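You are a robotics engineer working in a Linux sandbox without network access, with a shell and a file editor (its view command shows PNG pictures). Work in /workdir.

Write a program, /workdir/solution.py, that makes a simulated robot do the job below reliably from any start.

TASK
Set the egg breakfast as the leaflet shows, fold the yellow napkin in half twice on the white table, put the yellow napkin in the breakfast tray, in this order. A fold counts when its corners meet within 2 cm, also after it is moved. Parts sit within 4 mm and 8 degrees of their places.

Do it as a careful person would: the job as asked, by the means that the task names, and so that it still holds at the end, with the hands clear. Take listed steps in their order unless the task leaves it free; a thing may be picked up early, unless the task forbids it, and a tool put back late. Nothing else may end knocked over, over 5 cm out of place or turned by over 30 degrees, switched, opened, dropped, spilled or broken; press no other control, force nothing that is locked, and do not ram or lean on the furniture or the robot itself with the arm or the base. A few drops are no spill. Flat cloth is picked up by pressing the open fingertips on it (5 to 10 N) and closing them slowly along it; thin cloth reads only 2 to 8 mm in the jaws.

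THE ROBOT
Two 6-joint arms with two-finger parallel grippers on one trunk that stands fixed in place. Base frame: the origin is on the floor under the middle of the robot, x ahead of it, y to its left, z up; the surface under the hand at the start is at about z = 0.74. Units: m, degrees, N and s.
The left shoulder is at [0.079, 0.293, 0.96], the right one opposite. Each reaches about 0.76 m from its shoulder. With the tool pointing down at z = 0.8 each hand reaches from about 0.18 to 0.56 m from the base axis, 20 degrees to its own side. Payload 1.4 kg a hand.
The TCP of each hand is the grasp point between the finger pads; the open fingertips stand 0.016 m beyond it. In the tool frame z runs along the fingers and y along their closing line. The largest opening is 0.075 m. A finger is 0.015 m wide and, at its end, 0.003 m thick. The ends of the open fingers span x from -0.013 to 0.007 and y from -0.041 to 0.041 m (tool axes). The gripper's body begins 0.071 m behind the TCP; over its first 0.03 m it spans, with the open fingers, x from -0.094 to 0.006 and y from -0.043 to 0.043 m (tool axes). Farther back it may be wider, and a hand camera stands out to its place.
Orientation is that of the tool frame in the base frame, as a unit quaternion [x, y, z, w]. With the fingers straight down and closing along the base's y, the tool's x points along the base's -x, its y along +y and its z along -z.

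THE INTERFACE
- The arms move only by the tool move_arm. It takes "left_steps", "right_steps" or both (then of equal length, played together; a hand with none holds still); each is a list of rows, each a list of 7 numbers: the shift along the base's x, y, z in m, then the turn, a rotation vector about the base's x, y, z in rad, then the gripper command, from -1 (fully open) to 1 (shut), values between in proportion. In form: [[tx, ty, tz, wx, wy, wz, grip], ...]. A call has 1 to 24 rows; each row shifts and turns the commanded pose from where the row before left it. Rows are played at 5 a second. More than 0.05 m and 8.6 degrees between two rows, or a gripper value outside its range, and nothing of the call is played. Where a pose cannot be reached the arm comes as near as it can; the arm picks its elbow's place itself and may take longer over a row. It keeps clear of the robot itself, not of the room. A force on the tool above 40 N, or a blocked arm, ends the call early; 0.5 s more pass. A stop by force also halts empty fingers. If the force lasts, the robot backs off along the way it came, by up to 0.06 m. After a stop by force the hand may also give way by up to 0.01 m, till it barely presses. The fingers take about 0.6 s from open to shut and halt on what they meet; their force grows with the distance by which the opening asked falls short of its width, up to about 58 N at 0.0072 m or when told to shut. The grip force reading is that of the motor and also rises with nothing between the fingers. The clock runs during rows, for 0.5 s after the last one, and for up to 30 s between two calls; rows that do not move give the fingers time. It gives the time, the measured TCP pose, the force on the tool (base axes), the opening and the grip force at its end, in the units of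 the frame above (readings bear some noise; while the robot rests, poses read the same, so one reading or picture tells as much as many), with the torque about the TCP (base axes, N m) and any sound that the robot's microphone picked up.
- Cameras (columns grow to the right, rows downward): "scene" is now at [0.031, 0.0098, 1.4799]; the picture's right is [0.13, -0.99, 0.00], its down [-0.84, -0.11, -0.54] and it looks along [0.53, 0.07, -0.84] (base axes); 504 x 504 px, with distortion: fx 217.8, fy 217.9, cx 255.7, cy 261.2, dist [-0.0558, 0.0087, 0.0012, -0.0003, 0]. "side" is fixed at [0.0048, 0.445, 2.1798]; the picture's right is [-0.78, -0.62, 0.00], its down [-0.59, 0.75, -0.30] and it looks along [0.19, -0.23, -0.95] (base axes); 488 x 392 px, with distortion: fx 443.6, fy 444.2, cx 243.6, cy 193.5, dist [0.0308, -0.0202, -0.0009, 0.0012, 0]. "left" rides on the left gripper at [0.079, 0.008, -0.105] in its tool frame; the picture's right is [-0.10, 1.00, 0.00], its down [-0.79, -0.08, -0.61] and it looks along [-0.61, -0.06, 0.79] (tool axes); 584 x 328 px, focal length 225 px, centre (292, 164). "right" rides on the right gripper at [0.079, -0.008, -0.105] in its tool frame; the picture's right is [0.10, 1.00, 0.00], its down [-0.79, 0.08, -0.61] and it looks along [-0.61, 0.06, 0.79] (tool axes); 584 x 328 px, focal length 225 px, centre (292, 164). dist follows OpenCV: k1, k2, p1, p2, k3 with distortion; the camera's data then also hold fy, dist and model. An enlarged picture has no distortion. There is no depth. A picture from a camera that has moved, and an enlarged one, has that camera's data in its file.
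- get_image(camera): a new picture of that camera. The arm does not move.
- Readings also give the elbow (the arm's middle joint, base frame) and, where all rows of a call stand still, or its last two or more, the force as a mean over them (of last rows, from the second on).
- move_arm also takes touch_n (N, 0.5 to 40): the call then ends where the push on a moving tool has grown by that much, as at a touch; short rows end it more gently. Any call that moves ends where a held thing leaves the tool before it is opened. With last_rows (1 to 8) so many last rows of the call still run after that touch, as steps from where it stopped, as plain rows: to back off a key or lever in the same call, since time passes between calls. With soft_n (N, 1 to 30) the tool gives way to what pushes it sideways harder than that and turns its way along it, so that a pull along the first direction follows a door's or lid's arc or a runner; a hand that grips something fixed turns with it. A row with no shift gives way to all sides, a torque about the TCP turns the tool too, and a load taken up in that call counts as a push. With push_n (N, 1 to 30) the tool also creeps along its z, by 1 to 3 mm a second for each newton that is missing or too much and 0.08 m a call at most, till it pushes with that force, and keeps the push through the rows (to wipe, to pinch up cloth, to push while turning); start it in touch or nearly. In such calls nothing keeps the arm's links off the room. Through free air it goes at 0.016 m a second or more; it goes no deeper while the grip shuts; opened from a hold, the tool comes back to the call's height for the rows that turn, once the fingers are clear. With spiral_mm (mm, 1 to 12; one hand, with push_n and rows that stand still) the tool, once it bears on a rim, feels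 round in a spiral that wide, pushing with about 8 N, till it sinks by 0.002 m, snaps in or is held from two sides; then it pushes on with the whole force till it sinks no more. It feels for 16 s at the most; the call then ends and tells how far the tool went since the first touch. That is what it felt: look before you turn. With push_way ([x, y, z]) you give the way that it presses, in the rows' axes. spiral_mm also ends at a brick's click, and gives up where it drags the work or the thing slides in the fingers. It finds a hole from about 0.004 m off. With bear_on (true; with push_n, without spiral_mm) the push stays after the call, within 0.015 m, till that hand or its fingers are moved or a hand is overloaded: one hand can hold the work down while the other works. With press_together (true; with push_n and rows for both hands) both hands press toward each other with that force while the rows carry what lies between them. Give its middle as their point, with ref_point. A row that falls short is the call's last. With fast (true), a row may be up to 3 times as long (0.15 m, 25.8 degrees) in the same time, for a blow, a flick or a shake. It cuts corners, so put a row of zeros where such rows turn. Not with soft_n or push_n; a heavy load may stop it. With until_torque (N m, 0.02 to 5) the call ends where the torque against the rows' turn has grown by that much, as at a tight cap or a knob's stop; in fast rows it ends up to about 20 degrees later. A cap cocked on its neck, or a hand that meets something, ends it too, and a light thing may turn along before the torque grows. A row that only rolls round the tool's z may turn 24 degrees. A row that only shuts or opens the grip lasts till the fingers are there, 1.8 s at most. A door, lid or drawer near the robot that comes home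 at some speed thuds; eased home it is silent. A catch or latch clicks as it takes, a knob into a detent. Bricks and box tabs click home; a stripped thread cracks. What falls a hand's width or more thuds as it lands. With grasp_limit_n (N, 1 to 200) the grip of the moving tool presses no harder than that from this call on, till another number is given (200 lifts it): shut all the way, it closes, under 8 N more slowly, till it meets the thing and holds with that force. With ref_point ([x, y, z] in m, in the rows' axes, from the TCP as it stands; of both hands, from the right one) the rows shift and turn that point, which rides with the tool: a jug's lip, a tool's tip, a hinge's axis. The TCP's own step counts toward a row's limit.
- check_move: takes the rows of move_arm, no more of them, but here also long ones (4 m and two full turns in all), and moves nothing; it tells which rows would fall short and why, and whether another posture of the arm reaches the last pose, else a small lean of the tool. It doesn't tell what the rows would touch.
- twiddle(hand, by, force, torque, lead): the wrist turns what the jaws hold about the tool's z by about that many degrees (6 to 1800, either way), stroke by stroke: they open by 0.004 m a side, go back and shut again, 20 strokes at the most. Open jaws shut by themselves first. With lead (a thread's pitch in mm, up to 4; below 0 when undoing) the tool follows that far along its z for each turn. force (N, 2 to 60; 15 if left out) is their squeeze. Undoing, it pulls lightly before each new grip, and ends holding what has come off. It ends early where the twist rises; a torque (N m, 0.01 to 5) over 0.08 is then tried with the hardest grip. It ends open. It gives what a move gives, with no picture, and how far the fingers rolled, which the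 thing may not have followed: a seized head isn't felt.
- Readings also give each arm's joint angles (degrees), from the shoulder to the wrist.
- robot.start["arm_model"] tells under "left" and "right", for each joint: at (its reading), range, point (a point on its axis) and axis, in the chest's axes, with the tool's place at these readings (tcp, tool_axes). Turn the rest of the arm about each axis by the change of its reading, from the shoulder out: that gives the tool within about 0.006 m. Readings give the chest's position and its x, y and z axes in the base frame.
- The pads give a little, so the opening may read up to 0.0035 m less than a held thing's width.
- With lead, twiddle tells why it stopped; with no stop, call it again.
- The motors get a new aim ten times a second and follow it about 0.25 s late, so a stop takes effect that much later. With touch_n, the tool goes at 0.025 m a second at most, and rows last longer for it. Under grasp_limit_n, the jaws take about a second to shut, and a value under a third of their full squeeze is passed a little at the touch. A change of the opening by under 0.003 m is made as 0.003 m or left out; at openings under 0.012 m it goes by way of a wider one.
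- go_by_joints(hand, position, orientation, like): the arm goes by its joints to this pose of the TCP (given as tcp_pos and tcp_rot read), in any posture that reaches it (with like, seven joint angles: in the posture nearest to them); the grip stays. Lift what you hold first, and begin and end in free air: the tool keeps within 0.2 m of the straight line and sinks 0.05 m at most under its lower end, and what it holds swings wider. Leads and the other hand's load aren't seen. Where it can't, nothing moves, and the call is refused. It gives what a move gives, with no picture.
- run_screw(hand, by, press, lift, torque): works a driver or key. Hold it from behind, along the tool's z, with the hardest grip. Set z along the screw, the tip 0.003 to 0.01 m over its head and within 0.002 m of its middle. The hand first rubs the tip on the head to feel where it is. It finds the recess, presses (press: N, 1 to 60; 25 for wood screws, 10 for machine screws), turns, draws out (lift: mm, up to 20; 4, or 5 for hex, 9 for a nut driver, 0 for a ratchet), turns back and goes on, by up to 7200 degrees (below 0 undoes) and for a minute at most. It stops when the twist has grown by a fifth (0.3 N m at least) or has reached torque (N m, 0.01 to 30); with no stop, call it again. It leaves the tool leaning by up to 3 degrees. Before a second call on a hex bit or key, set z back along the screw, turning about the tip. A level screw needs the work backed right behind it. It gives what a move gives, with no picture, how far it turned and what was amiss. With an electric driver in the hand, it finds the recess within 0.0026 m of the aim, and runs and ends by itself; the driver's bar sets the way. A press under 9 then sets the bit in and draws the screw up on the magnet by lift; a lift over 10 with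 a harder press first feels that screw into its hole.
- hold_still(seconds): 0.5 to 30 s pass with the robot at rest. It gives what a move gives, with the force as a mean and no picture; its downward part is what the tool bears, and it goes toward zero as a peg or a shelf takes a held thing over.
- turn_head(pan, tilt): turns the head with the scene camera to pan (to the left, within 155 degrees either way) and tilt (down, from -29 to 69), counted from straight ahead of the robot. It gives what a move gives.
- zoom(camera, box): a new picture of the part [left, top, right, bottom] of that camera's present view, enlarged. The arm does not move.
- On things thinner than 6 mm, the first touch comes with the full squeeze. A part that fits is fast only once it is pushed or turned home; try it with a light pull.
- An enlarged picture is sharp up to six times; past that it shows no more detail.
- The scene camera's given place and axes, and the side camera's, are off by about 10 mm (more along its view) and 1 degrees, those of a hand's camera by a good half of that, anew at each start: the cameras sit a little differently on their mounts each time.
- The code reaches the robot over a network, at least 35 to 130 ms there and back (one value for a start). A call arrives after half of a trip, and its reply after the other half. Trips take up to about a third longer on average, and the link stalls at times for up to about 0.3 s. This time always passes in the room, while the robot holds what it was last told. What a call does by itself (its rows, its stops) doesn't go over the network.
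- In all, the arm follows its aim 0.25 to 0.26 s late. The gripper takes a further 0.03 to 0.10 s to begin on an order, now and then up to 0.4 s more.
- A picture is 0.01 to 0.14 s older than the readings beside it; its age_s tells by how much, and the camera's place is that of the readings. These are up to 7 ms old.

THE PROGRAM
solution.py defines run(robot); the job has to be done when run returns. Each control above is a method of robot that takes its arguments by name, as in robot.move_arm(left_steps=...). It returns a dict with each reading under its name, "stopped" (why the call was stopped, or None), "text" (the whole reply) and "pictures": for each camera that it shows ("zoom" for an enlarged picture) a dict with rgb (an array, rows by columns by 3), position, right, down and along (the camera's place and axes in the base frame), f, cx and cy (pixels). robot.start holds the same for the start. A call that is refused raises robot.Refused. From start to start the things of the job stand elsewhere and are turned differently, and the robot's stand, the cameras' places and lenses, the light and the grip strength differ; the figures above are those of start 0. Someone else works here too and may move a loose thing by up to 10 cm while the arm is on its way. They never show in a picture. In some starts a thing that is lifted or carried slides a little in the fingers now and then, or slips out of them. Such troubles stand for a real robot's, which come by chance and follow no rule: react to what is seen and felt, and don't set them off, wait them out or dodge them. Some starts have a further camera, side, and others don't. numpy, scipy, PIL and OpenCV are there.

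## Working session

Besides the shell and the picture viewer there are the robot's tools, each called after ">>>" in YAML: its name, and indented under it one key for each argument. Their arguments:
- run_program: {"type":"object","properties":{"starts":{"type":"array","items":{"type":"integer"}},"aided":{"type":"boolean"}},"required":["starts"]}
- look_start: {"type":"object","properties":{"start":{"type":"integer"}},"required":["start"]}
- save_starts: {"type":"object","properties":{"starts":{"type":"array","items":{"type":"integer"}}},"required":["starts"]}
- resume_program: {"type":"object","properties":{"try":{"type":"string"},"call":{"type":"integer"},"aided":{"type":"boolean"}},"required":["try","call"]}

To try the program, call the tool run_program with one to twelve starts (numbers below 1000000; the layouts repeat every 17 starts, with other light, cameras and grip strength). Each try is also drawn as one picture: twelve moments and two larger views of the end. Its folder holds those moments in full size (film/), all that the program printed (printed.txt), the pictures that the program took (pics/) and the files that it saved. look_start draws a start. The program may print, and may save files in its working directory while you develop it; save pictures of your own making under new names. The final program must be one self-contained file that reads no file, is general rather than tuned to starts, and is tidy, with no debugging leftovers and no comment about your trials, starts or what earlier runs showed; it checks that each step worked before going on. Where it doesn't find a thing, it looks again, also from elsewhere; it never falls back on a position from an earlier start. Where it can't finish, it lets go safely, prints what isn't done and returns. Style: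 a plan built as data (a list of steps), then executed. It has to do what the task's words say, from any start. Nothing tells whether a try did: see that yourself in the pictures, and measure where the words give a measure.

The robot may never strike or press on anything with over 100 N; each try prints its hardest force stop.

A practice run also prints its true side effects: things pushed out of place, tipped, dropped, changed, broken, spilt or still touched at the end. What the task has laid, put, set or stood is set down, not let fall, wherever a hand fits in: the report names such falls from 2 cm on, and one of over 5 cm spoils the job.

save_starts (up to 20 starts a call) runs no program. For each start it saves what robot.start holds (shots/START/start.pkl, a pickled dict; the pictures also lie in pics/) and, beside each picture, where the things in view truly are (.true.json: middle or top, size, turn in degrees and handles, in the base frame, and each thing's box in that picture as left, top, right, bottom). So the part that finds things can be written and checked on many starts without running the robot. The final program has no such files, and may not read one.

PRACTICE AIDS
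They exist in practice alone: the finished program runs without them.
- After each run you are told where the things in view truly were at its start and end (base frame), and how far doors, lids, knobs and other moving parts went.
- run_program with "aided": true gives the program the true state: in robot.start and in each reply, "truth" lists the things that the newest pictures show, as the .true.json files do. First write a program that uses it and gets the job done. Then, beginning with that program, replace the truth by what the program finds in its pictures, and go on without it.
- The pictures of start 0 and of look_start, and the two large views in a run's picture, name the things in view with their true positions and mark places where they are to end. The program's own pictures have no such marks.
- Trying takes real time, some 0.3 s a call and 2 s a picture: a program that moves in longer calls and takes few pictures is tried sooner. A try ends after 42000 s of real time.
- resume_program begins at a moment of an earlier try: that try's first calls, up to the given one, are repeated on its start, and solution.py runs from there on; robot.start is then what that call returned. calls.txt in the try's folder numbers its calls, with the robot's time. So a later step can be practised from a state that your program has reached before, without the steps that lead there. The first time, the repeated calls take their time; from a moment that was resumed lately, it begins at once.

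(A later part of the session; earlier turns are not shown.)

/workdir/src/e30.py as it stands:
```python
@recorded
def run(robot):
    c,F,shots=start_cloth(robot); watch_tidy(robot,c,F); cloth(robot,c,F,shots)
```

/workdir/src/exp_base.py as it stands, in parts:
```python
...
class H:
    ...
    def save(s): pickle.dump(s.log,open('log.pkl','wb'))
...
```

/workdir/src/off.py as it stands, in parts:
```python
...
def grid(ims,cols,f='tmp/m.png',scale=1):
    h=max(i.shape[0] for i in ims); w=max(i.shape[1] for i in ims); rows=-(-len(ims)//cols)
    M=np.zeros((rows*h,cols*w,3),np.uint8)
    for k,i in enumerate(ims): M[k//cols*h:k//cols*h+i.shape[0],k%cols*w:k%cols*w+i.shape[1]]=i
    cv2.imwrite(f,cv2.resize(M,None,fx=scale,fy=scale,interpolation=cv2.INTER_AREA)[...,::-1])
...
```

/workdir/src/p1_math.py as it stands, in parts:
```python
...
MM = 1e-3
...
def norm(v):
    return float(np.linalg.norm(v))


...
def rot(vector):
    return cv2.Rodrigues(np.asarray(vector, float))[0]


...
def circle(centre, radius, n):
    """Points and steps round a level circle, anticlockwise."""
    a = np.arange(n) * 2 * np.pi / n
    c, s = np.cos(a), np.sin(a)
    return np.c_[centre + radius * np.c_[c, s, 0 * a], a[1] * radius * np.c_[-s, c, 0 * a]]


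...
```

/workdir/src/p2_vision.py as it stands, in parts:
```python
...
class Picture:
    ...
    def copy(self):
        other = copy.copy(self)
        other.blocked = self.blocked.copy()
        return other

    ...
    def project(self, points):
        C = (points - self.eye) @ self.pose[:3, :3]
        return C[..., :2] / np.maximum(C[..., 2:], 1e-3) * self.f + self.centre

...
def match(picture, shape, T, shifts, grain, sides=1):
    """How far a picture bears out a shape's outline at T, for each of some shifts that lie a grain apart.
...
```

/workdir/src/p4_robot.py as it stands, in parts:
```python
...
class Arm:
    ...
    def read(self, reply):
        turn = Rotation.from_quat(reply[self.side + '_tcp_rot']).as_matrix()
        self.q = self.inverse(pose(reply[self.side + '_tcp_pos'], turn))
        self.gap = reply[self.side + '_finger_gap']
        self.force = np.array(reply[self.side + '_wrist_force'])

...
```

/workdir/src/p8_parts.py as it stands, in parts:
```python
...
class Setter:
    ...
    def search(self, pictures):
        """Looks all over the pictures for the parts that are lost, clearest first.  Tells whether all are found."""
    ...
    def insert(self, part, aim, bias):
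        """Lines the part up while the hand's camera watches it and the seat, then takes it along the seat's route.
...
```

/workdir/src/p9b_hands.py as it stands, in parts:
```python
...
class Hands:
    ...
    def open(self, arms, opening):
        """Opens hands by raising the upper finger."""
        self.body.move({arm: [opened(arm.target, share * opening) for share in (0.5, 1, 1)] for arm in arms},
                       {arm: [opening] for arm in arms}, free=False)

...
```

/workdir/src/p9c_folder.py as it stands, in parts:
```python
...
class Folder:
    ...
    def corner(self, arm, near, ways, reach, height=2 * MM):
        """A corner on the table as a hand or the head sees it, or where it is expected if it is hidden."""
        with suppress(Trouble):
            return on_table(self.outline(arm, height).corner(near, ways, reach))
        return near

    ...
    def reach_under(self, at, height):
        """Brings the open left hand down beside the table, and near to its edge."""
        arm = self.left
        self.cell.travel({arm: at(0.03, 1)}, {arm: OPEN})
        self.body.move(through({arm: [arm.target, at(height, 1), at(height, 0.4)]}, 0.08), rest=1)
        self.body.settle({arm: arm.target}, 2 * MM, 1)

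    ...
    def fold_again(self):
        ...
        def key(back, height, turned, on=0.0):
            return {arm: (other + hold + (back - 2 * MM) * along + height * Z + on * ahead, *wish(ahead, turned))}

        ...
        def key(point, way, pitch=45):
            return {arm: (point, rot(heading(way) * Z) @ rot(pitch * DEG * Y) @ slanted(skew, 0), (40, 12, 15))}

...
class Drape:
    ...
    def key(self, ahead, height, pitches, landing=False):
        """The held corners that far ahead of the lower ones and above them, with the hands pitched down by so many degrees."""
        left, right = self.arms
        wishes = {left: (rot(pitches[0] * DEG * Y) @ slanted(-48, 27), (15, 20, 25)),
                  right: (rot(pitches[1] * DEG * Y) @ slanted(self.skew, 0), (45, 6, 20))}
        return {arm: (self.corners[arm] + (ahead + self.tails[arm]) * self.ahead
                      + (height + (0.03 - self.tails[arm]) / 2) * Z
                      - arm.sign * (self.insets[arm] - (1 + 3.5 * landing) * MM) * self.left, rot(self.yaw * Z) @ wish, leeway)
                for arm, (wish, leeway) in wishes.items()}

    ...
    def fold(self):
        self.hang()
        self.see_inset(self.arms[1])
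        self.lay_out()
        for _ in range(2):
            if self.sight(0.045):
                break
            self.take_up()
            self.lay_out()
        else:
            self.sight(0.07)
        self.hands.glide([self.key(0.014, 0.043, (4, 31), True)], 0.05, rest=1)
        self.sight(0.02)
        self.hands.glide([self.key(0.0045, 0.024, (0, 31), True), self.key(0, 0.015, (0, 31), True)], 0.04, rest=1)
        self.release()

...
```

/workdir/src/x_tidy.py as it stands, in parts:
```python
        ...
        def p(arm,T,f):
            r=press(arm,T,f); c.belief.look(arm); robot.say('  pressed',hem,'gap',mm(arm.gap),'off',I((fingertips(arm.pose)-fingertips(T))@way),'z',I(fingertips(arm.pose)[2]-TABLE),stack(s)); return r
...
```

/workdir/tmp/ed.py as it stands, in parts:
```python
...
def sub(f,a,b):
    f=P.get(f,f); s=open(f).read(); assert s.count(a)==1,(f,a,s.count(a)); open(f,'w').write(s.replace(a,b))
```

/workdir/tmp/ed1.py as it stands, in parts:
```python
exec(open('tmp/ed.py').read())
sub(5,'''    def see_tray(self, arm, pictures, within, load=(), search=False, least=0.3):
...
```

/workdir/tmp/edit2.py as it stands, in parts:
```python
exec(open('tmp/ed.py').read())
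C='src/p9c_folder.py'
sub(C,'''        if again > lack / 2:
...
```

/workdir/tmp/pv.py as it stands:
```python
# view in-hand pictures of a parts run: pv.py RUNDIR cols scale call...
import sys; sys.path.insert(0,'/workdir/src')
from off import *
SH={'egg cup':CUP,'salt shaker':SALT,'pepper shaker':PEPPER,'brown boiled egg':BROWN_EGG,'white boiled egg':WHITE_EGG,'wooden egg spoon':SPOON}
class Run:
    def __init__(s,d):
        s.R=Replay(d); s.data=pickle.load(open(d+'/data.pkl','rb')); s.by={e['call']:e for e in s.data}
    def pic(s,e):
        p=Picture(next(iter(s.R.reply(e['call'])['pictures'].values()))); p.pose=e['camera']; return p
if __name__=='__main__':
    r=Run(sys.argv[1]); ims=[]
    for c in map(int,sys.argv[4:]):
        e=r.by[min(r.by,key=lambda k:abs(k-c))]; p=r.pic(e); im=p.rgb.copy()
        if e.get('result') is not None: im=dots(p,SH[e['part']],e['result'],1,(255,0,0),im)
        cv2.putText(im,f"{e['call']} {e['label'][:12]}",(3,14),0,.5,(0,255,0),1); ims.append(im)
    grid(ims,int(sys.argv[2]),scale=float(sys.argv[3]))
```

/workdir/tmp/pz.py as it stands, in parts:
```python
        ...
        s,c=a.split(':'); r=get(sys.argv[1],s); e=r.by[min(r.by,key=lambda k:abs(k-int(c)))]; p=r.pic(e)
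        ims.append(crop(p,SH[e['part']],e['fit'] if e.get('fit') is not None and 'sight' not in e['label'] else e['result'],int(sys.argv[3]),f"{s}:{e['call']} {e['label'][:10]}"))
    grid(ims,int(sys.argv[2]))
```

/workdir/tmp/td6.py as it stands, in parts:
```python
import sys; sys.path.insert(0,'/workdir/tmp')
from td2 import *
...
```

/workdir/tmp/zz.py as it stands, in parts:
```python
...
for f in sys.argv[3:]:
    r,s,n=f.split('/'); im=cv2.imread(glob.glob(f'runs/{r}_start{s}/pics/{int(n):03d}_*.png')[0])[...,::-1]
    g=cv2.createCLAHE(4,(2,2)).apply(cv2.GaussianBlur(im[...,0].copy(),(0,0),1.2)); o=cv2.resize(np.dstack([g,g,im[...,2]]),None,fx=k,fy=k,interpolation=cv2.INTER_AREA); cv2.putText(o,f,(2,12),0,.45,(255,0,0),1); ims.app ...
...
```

```bash
cd /workdir && cat > tmp/pp.py <<'E'
# pp.py cols scale run:start:call ... (marks true corners)
import sys; sys.path.insert(0,'/workdir/tmp')
from pv import *
ims=[]; runs={}
for a in sys.argv[3:]:
    r,s,c=a.split(':'); R=runs.setdefault((r,s),None) or Run(f'runs/{r}_start{s}'); runs[r,s]=R; e=R.by[min(R.by,key=lambda k:abs(k-int(c)))]; p=R.pic(e); im=p.rgb.copy()
    if im.shape[0]>400: k=328/im.shape[0]; im=cv2.resize(im,None,fx=k,fy=k,interpolation=cv2.INTER_AREA)
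    else: k=1
    for Q,col in zip(e['K'],[(255,0,0),(0,160,0),(0,0,255),(0,0,0)]): cv2.circle(im,tuple(int(x) for x in p.project(Q)*k),3,col,1)
    cv2.putText(im,f"{s}:{e['call']}",(3,14),0,.5,(255,0,255),1); ims.append(im)
grid(ims,int(sys.argv[1]),scale=float(sys.argv[2]))
E
python3 tmp/pp.py 3 .9 041:341:90 041:341:94 041:341:100 041:338:79 041:338:83 041:338:89 041:334:80 041:334:84 041:334:90; grep -h "lay out\|hang" runs/041_start341/log.txt runs/041_start338/log.txt | cut -c1-130
```

```text
[78 t=144 r=921]     hang 0 [[305, 151, 43], [323, 461, 33], [298, 476, 374], [302, 184, 319]]  L[321, 475, 358]g1.5 R[334, 193, 3
[84 t=155 r=1065]     lay out 0 [[423, 139, 9], [381, 492, 0], [513, 502, 240], [536, 178, 214]]  L[530, 494, 221]g1.5 R[547, 211,
[87 t=157 r=1106]     lay out 1 [[413, 144, 8], [386, 490, 0], [559, 495, 197], [580, 168, 162]]  L[577, 488, 178]g1.5 R[588, 202,
[90 t=161 r=1180]     lay out 2 [[410, 142, 8], [392, 489, 0], [432, 491, 80], [469, 162, 73]] 3-0:[59, 20, 65] 2-1:[40, 2, 80] L[
[68 t=136 r=800]     hang 0 [[337, 70, 22], [326, 413, 31], [290, 390, 375], [293, 47, 343]]  L[309, 381, 359]g1.5 R[308, 82, 350]
[73 t=142 r=904]     lay out 0 [[407, 36, 13], [397, 392, 0], [527, 396, 236], [527, 39, 219]]  L[539, 379, 219]g1.5 R[539, 74, 22
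[76 t=145 r=950]     lay out 1 [[411, 29, 12], [410, 382, 0], [575, 384, 194], [588, 28, 180]]  L[588, 368, 179]g1.5 R[599, 65, 18
[79 t=149 r=1004]     lay out 2 [[418, 28, 13], [407, 382, 0], [453, 379, 83], [461, 19, 69]] 3-0:[43, -9, 56] 2-1:[46, -3, 83] L[
```

View /workdir/tmp/m.png

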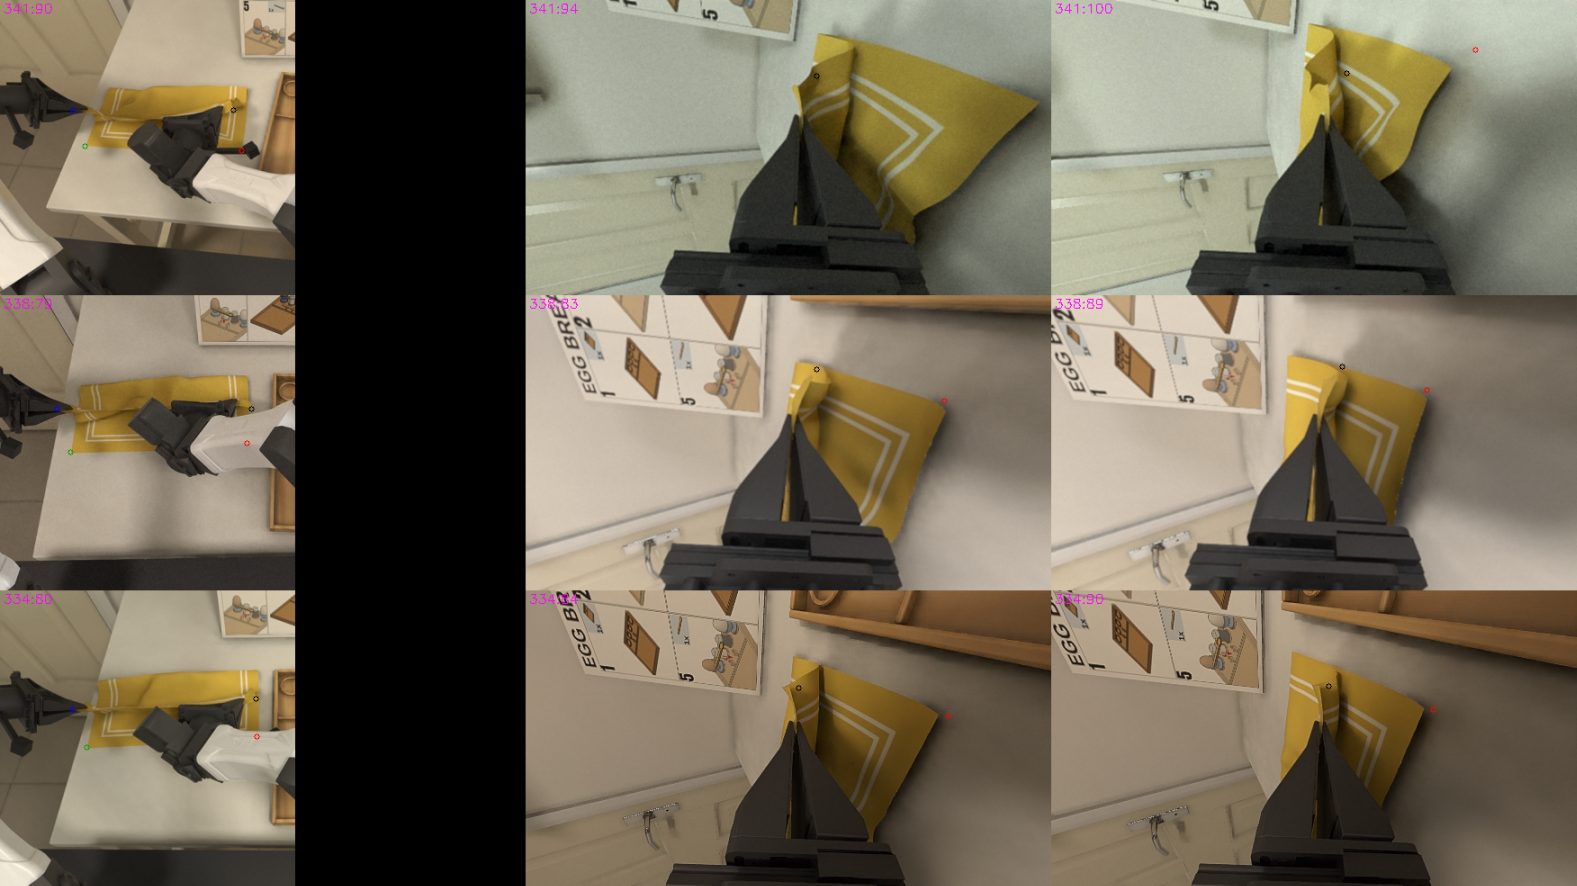

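```bash
cd /workdir && cat > tmp/k21.py <<'E'
# packet-frame (u=left,v=ahead,z) offsets rel. to K0 at stages; max pairwise with and without means removed
import sys,re,json,glob,numpy as np
np.set_printoptions(precision=0,suppress=True,linewidth=200)
mx=lambda K:max(np.linalg.norm(a-b) for a in K for b in K)
T={}
for run in sys.argv[1:]:
  for d in sorted(glob.glob(f'runs/{run}_start*')):
    L=[l for l in open(d+'/log.txt').read().split('\n') if 'K0321' in l and 'TID' in l]
    for name,l in zip(('released','tidied','laid','final'),L):
        u,v,z=(json.loads(x) for x in re.findall(r'\[[-\d, ]+\]',l)[-3:]); K=np.array([u,v,z],float).T
        T.setdefault(name,[]).append((d[-3:],K-K[0]))
for name,rows in T.items():
    A=np.array([k for _,k in rows]); med=np.median(A,0); m=np.array([mx(k) for k in A]); c=A-med*[1,1,0]; m2=np.array([mx(k) for k in c])
    print(name,len(A),'median K3,K2,K1',*med[1:],'sd',*(np.median(abs(A-med),0)*1.48)[1:]); print('   raw ',np.sort(m)); print('   cent',np.sort(m2),[rows[i][0] for i in np.argsort(m2)[-5:]])
E
python3 tmp/k21.py 038; python3 tmp/k21.py 039; python3 tmp/k21.py 041
```

```text
released 12 median K3,K2,K1 [ 0. -2.  1.] [ 0. -1.  4.] [ 3. -4.  8.] sd [ 4. 11.  1.] [ 7. 13.  5.] [ 4. 13.  7.]
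   raw  [ 8. 11. 11. 13. 15. 16. 21. 23. 24. 29. 30. 31.]
   cent [10. 12. 12. 13. 15. 16. 20. 23. 24. 26. 27. 28.] ['297', '302', '290', '299', '303']
tidied 12 median K3,K2,K1 [ 0. -2.  0.] [ 0. -2.  2.] [ 3. -2.  4.] sd [ 4. 12.  1.] [ 5. 10.  2.] [ 2. 11.  1.]
   raw  [ 8. 10. 10. 12. 12. 13. 14. 15. 24. 24. 27. 29.]
   cent [10. 10. 11. 11. 13. 13. 15. 15. 21. 24. 25. 26.] ['289', '303', '297', '299', '290']
laid 12 median K3,K2,K1 [-2. -2.  3.] [1. 2. 4.] [8. 2. 4.] sd [7. 8. 4.] [ 7. 10.  4.] [5. 8. 3.]
   raw  [10. 10. 13. 14. 15. 17. 18. 22. 26. 27. 30. 32.]
   cent [10. 12. 13. 15. 17. 17. 18. 19. 24. 26. 27. 31.] ['302', '287', '290', '297', '299']
final 12 median K3,K2,K1 [-3. -0.  0.] [-2. -2.  1.] [8. 0. 3.] sd [4. 8. 1.] [ 4. 10.  1.] [6. 5. 3.]
   raw  [ 6. 10. 11. 12. 13. 13. 14. 19. 20. 21. 30. 32.]
   cent [10. 10. 10. 11. 11. 12. 16. 17. 19. 21. 23. 29.] ['303', '302', '297', '290', '299']
released 11 median K3,K2,K1 [-1.  9.  1.] [0. 6. 1.] [4. 0. 2.] sd [1. 6. 0.] [6. 9. 1.] [4. 9. 1.]
   raw  [ 8.  9.  9. 10. 14. 17. 19. 20. 27. 30. 30.]
   cent [ 6.  7.  9. 10. 11. 15. 17. 20. 22. 23. 32.] ['315', '309', '312', '308', '314']
tidied 11 median K3,K2,K1 [0. 9. 1.] [0. 6. 1.] [ 4. -1.  1.] sd [3. 7. 0.] [ 6. 12.  1.] [ 6. 10.  1.]
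   raw  [ 9.  9.  9. 10. 14. 17. 17. 20. 27. 31. 35.]
   cent [ 5.  8.  8. 10. 11. 14. 19. 21. 22. 24. 29.] ['312', '309', '308', '315', '314']
laid 10 median K3,K2,K1 [1. 4. 2.] [6. 4. 2.] [10. -2.  3.] sd [5. 4. 1.] [4. 7. 2.] [ 2. 13.  2.]
   raw  [12. 13. 15. 16. 17. 18. 23. 24. 38. 47.]
   cent [ 8.  9. 11. 12. 12. 12. 16. 22. 30. 36.] ['311', '306', '308', '315', '309']
final 10 median K3,K2,K1 [-0.  6.  1.] [4. 4. 2.] [ 8. -2.  2.] sd [5. 4. 0.] [4. 7. 1.] [ 2. 13.  2.]
   raw  [11. 12. 13. 14. 15. 15. 17. 18. 40. 43.]
   cent [ 6.  7.  8. 10. 10. 13. 16. 18. 29. 33.] ['312', '306', '308', '309', '315']
released 12 median K3,K2,K1 [ 0. 11.  1.] [ 2. 14.  1.] [10.  2.  5.] sd [6. 7. 0.] [3. 4. 3.] [5. 5. 7.]
   raw  [ 9. 16. 17. 18. 19. 20. 21. 21. 22. 24. 25. 32.]
   cent [10. 10. 12. 12. 12. 14. 14. 16. 17. 19. 20. 29.] ['334', '343', '339', '336', '341']
tidied 12 median K3,K2,K1 [1. 8. 1.] [ 2. 13.  1.] [10.  4.  2.] sd [6. 7. 1.] [4. 5. 1.] [3. 8. 3.]
   raw  [11. 12. 13. 16. 18. 19. 19. 20. 21. 21. 21. 24.]
   cent [ 9. 10. 11. 13. 13. 13. 13. 15. 16. 17. 19. 19.] ['338', '339', '332', '336', '341']
laid 11 median K3,K2,K1 [1. 5. 3.] [ 6. 10.  7.] [12.  3.  4.] sd [4. 7. 4.] [6. 7. 4.] [3. 7. 4.]
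   raw  [14. 15. 16. 17. 18. 21. 22. 22. 24. 24. 27.]
   cent [ 8. 11. 13. 14. 15. 15. 16. 17. 17. 18. 21.] ['337', '334', '338', '332', '336']
final 11 median K3,K2,K1 [0. 5. 1.] [ 2. 13.  2.] [9. 3. 2.] sd [3. 6. 1.] [4. 7. 1.] [4. 7. 1.]
   raw  [12. 13. 14. 16. 16. 16. 16. 22. 22. 22. 29.]
   cent [ 8.  9. 12. 12. 13. 13. 14. 15. 15. 22. 24.] ['334', '338', '335', '332', '336']
```

```bash
cd /workdir && cat > tmp/k22.py <<'E'
import sys,re,json,glob,numpy as np
np.set_printoptions(precision=2,suppress=True,linewidth=200)
rows=[]
for run in ('038','039','040','041'):
  for d in sorted(glob.glob(f'runs/{run}_start*')):
    T=open(d+'/log.txt').read(); L=T.split('\n'); S={}
    for l in L:
        m=re.search(r'^\[(\d+).*\] +(fold \d|release \d|FOLD \d|lay out \d) (\[\[.*?\]\])',l)
        if m: S[m.group(2)]=(np.array(json.loads(m.group(3))),{a:np.array(json.loads(r.group(1))) for a in 'LR' for r in [re.search(a+r'(\[.*?\])g',l)] if r})
    if 'FOLD 1' not in S: continue
    last=[k for k in S if re.match(r'fold \d',k)][-1]; rel=[k for k in S if k.startswith('release')][-1]
    K,H=S[last]; Kr=S[rel][0]; left=(K[1]-K[0])*[1,1,0]; w=np.linalg.norm(left); left=left/w; B=np.c_[np.cross(left,[0,0,1]),-left,[0,0,1]]
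    st=json.loads(re.findall(r'straddle \d+ (\[.*?\])',T)[-1]); ins=json.loads(re.findall(r'insets (\[.*?\])',T)[-1]); sk=int(re.findall(r'skew (-?\d+)',T)[-1])
    err=json.loads(re.findall(r'sight right.*err (\[.*?\])',T[:T.index('FOLD 1')])[1 if T[:T.index('FOLD 1')].count('sight right')==2 else -1])
    h=(H['R']-K[0])@B; pre=(K[3]-H['R'])@B; post=(Kr[3]-H['R'])@B; m0=(Kr[0]-K[0])@B
    rows.append([int(d[-3:]),*st,ins[1],sk,err[0],-err[1],K[0][2],*h[:2],*pre,*post,*m0[:2],*((Kr[3]-Kr[0])@B)[:2]])
names='start sx sy sz inset skew errA errO K0z hA hO preA preO preZ postA postO postZ m0A m0O eA eO'.split()
R=np.array(rows,float); np.save('tmp/k22.npy',R)
print(' '.join(f'{n:>5}' for n in names))
for r in R[np.argsort(R[:,14])]: print(' '.join(f'{x:5.0f}' for x in r))
print('sd   ',' '.join(f'{x:5.1f}' for x in R.std(0)[1:]))
C=np.corrcoef(R.T)
for t in ('postA','postO','eA','eO'): print(t,{n:round(C[names.index(t),i],2) for i,n in enumerate(names) if abs(C[names.index(t),i])>.3 and n!=t})
E
python3 tmp/k22.py
```

```text
start    sx    sy    sz inset  skew  errA  errO   K0z    hA    hO  preA  preO  preZ postA postO postZ   m0A   m0O    eA    eO
  324    35    -4   -22    25    -4     4   -10     0    33   -34   -20    24     1   -49    20   -18   -24    -3     8   -11
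  293    35   -14   -10    28    -8     2     1     0    26   -29   -22    29    -4   -41    19   -23    -3    -4   -13    -5
  299    38     7   -15    35    -5     3     0     0    27   -40    -3    35    16   -38    22   -12    -0    -1   -12   -17
  308    33    -2   -23    25    -3     5    -7     0    35   -29   -23    15     4   -38     9   -15    -0     1    -3   -21
  310    34   -12   -11    25    -7     3     0     0    33   -25   -15    28     6   -37    18   -11    -9    -4     5    -4
  341    39   -19   -16    49    -5    12    -9    12    40   -53   -11    36    -2   -37    34   -14   -20    -4    23   -14
  290    40   -12   -16    31    -4     4    -1     0    29   -32   -20    35    -3   -36    21   -23    -1    -6    -7    -5
  303    34   -12   -10    34    -2     1     1     0    25   -33     5    29    16   -36    17    -2    -2    -3   -10   -13
  312    41   -15   -19    32    -2     0    -3     0    31   -41   -22    33    -2   -34    22    -9     1    -0    -4   -19
  287    38   -13   -15    28   -10     0    -2     0    25   -29   -24    30     5   -34    21   -17    -2    -2    -7    -6
  307    35   -20   -16    25    -6     3    -8     4    34   -31   -15    34     3   -34    25   -16    -4    -1     4    -5
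  321    41   -15   -16    30   -10    -1    -6     0    32   -35   -19    35     3   -33    26   -11    -5    -2     4    -7
  288    35   -10   -20    32    -2     1     1     0    24   -32   -22    31     9   -32    26   -12     0     0    -8    -6
  331    36   -18   -17    25    -3    -1    -4     0    29   -26   -19    31     4   -31    25   -13    -2     2     0    -3
  319    40     8    -9    34   -10    -2     2     0    31   -37   -17    37     1   -31    23   -13    -2    -4     2   -10
  297    33   -12   -17    43    -5     4     0     0    27   -43   -22    32     0   -31    28   -21    -1    -1    -3   -14
  329    34   -13   -26    31    -3     0    -2     0    29   -34   -23    30     8   -30    26   -16     0     0    -1    -8
  338    39   -16   -12    28    -9     3    -4    13    34   -31    -9    38     5   -30    30   -12   -10    -4    14     3
  339    46    -6   -23    40    -1    -6    -3     0    26   -47   -14    50     6   -30    34   -14    -0    -2    -4   -11
  336    36   -15   -13    28    -5    -3    -1     0    28   -31   -20    31    -4   -29    29   -19    -1    -1    -1    -1
  322    42   -19   -22    31    -2    -4    -5     0    34   -38   -25    30    -2   -29    27   -17    -0    -1     5    -9
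  340    31   -19   -12    28    -4     0    -5     0    29   -36    -9    31     5   -29    19   -17    -1    -1     1   -16
  304    40   -17   -18    29   -10     0    -6     0    31   -34   -22    34     5   -29    30   -14    -0     3     2    -7
  314    39   -14   -22    25    -3     2    -1     0    29   -28   -16    31    13   -28    32   -12    -1     1     2     3
  291    33   -12   -10    25    -3     4     3     0    26   -27    -9    27    -6   -28    13   -19    -2    -5     1    -9
  337    33   -19    -9    32    -4     2    -4     0    32   -38    -2    31     8   -28    18    -2     0     0     5   -20
  289    25   -17   -11    29    -3     2     0     0    27   -28   -11    32     2   -27    19   -15    -6    -8     6    -1
  328    32   -17   -23    31    -1     0    -6     0    30   -35   -18    35     4   -25    33   -14     0     2     5    -4
  295    37   -10   -14    34    -2     2     1     0    26   -29   -19    33     7   -25    30   -17     0    -1     1     2
  335    37   -15   -13    30    -3     1    -2     0    31   -34   -14    37     1   -24    27   -17    -1    -3     8    -4
  318    39   -13   -18    36    -1     1    -2     0    32   -38   -11    36    10   -21    34   -12     0     1    11    -4
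  306    31   -17   -12    25    -4     2    -4     0    27   -33    -6    27     7   -20    25   -13    -1     0     8    -8
  317    44    -8   -17    33    -6     1    -2     0    31   -37    -6    42    10   -20    35    -7     1    -0    10    -2
  334    22   -17    -8    27    -8     7    -1     9    35   -28    -3    20    15   -20    23    -5    -2    -1    17    -4
  320    29   -21    -9    30    -2     1    -2     0    31   -35     4    30    10   -19    27   -13    -1    -0    13    -8
  301    22   -15    -9    30    -2     1     2     0    24   -27    -8    28     9   -19    25   -17    -1    -1     6    -1
  315    37   -19   -17    31    -2    -2    -5     0    28   -37    -6    42     4   -18    34    -9    -2    -3    12     0
  333    41   -13   -16    35    -3    -3    -8     0    27   -45   -12    41    -8   -18    37   -18     0     0    10    -8
  313    38   -14   -15    34    -1     2    -1     0    31   -36    -6    37     5   -18    31   -17    -1    -2    15    -3
  332    31   -18   -10    32    -5     5    -5     0    35   -35    -2    29    10   -18    27    -2     1     3    16   -12
  305    36   -18   -15    31    -2    -2    -5     0    28   -37    -9    36     7   -17    32    -9     3     2     8    -7
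  311    27   -20    -9    28    -4     1    -6     0    31   -32   -11    34    -1   -17    28   -17    -1    -1    15    -2
  343    39   -21   -16    30    -2    -2    -8     0    28   -37   -11    40     4   -17    37   -15    -0     1    11    -0
  342    27   -18   -10    26    -1     6    -6     0    34   -27    -7    25     6   -16    24   -11     0    -1    18    -2
  316    37   -17   -12    29    -5    -4    -8     0    28   -41    -2    39     8   -15    32   -15    -0    -1    13    -8
  309    26   -23   -10    26    -3     1    -8     0    32   -34    -8    35    -4   -14    32   -18    -3    -0    21    -2
  326    25   -26   -11    28    -2    -5    -7     0    24   -36    -3    39     3   -12    32   -16     1     0    11    -3
  302    27   -15     1    35   -12    -1     1     0    23   -32    -4    30    -9    -8    23   -20    -1    -1    16    -9
sd      5.6   6.4   5.1   4.8   2.8   3.2   3.3   2.8   3.6   5.6   7.7   5.9   5.8   8.6   6.3   4.8   4.7   2.3   8.6   5.8
postA {'sx': np.float64(-0.38), 'sy': np.float64(-0.5), 'sz': np.float64(0.44), 'errA': np.float64(-0.3), 'preA': np.float64(0.55), 'postO': np.float64(0.5), 'm0A': np.float64(0.5), 'm0O': np.float64(0.36), 'eA': np.float64(0.67), 'eO': np.float64(0.37)}
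postO {'start': np.float64(0.36), 'sx': np.float64(0.31), 'sy': np.float64(-0.31), 'inset': np.float64(0.38), 'errA': np.float64(-0.34), 'errO': np.float64(-0.35), 'hO': np.float64(-0.5), 'preO': np.float64(0.73), 'postA': np.float64(0.5), 'm0O': np.float64(0.35), 'eA': np.float64(0.45), 'eO': np.float64(0.47)}
eA {'start': np.float64(0.46), 'sx': np.float64(-0.33), 'sy': np.float64(-0.51), 'sz': np.float64(0.34), 'errO': np.float64(-0.46), 'K0z': np.float64(0.37), 'hA': np.float64(0.48), 'preA': np.float64(0.48), 'postA': np.float64(0.67), 'postO': np.float64(0.45), 'eO': np.float64(0.31)}
eO {'sy': np.float64(-0.32), 'inset': np.float64(-0.32), 'hO': np.float64(0.46), 'postA': np.float64(0.37), 'postO': np.float64(0.47), 'eA': np.float64(0.31)}
```

```bash
cd /workdir && python3 - <<'E'
exec(open('tmp/ed.py').read())
C='src/p9c_folder.py'
sub(C,'''        """Brings the open left hand down beside the table, and near to its edge."""''','''        """Brings the open left hand down beside the table, and near to its edge on a slope that clears a curled corner."""''')
sub(C,"[arm.target, at(height, 1), at(height, 0.4)]","[arm.target, at(height + 0.018, 1), at(height, 0.4)]")
sub(C,"""                      - arm.sign * (self.insets[arm] - (1 + 3.5 * landing) * MM) * self.left, rot(self.yaw * Z) @ wish, leeway)""",
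"""                      - (arm.sign * (self.insets[arm] - (1 + 3.5 * landing) * MM) + 3 * landing * MM) * self.left,
                      rot(self.yaw * Z) @ wish, leeway)""")
sub(C,"self.key(0.014, 0.043, (4, 31), True)","self.key(0.011, 0.043, (4, 31), True)")
sub(C,"[self.key(0.0045, 0.024, (0, 31), True), self.key(0, 0.015, (0, 31), True)]","[self.key(0, 0.024, (0, 31), True), self.key(-0.005, 0.015, (0, 31), True)]")
sub(C,"(back - 2 * MM) * along","(back - 7 * MM) * along")
E
./build.sh src/x_spy.py src/x_tidy.py src/e30.py; timeout 500 python3 tmp/fakec.py src/e30.py 4 15 2>&1 | grep -E "==|J[0-9]|TROUBLE|ENDED|Error" | cut -c1-160 | head; ./build.sh src/x_parts.py src/x_spy.py src/x_tidy.py src/e29.py
```

```text
duplicates: ['run']
3006 solution.py
== 4 34 s
== 15 25 s
duplicates: ['run']
3098 solution.py
```

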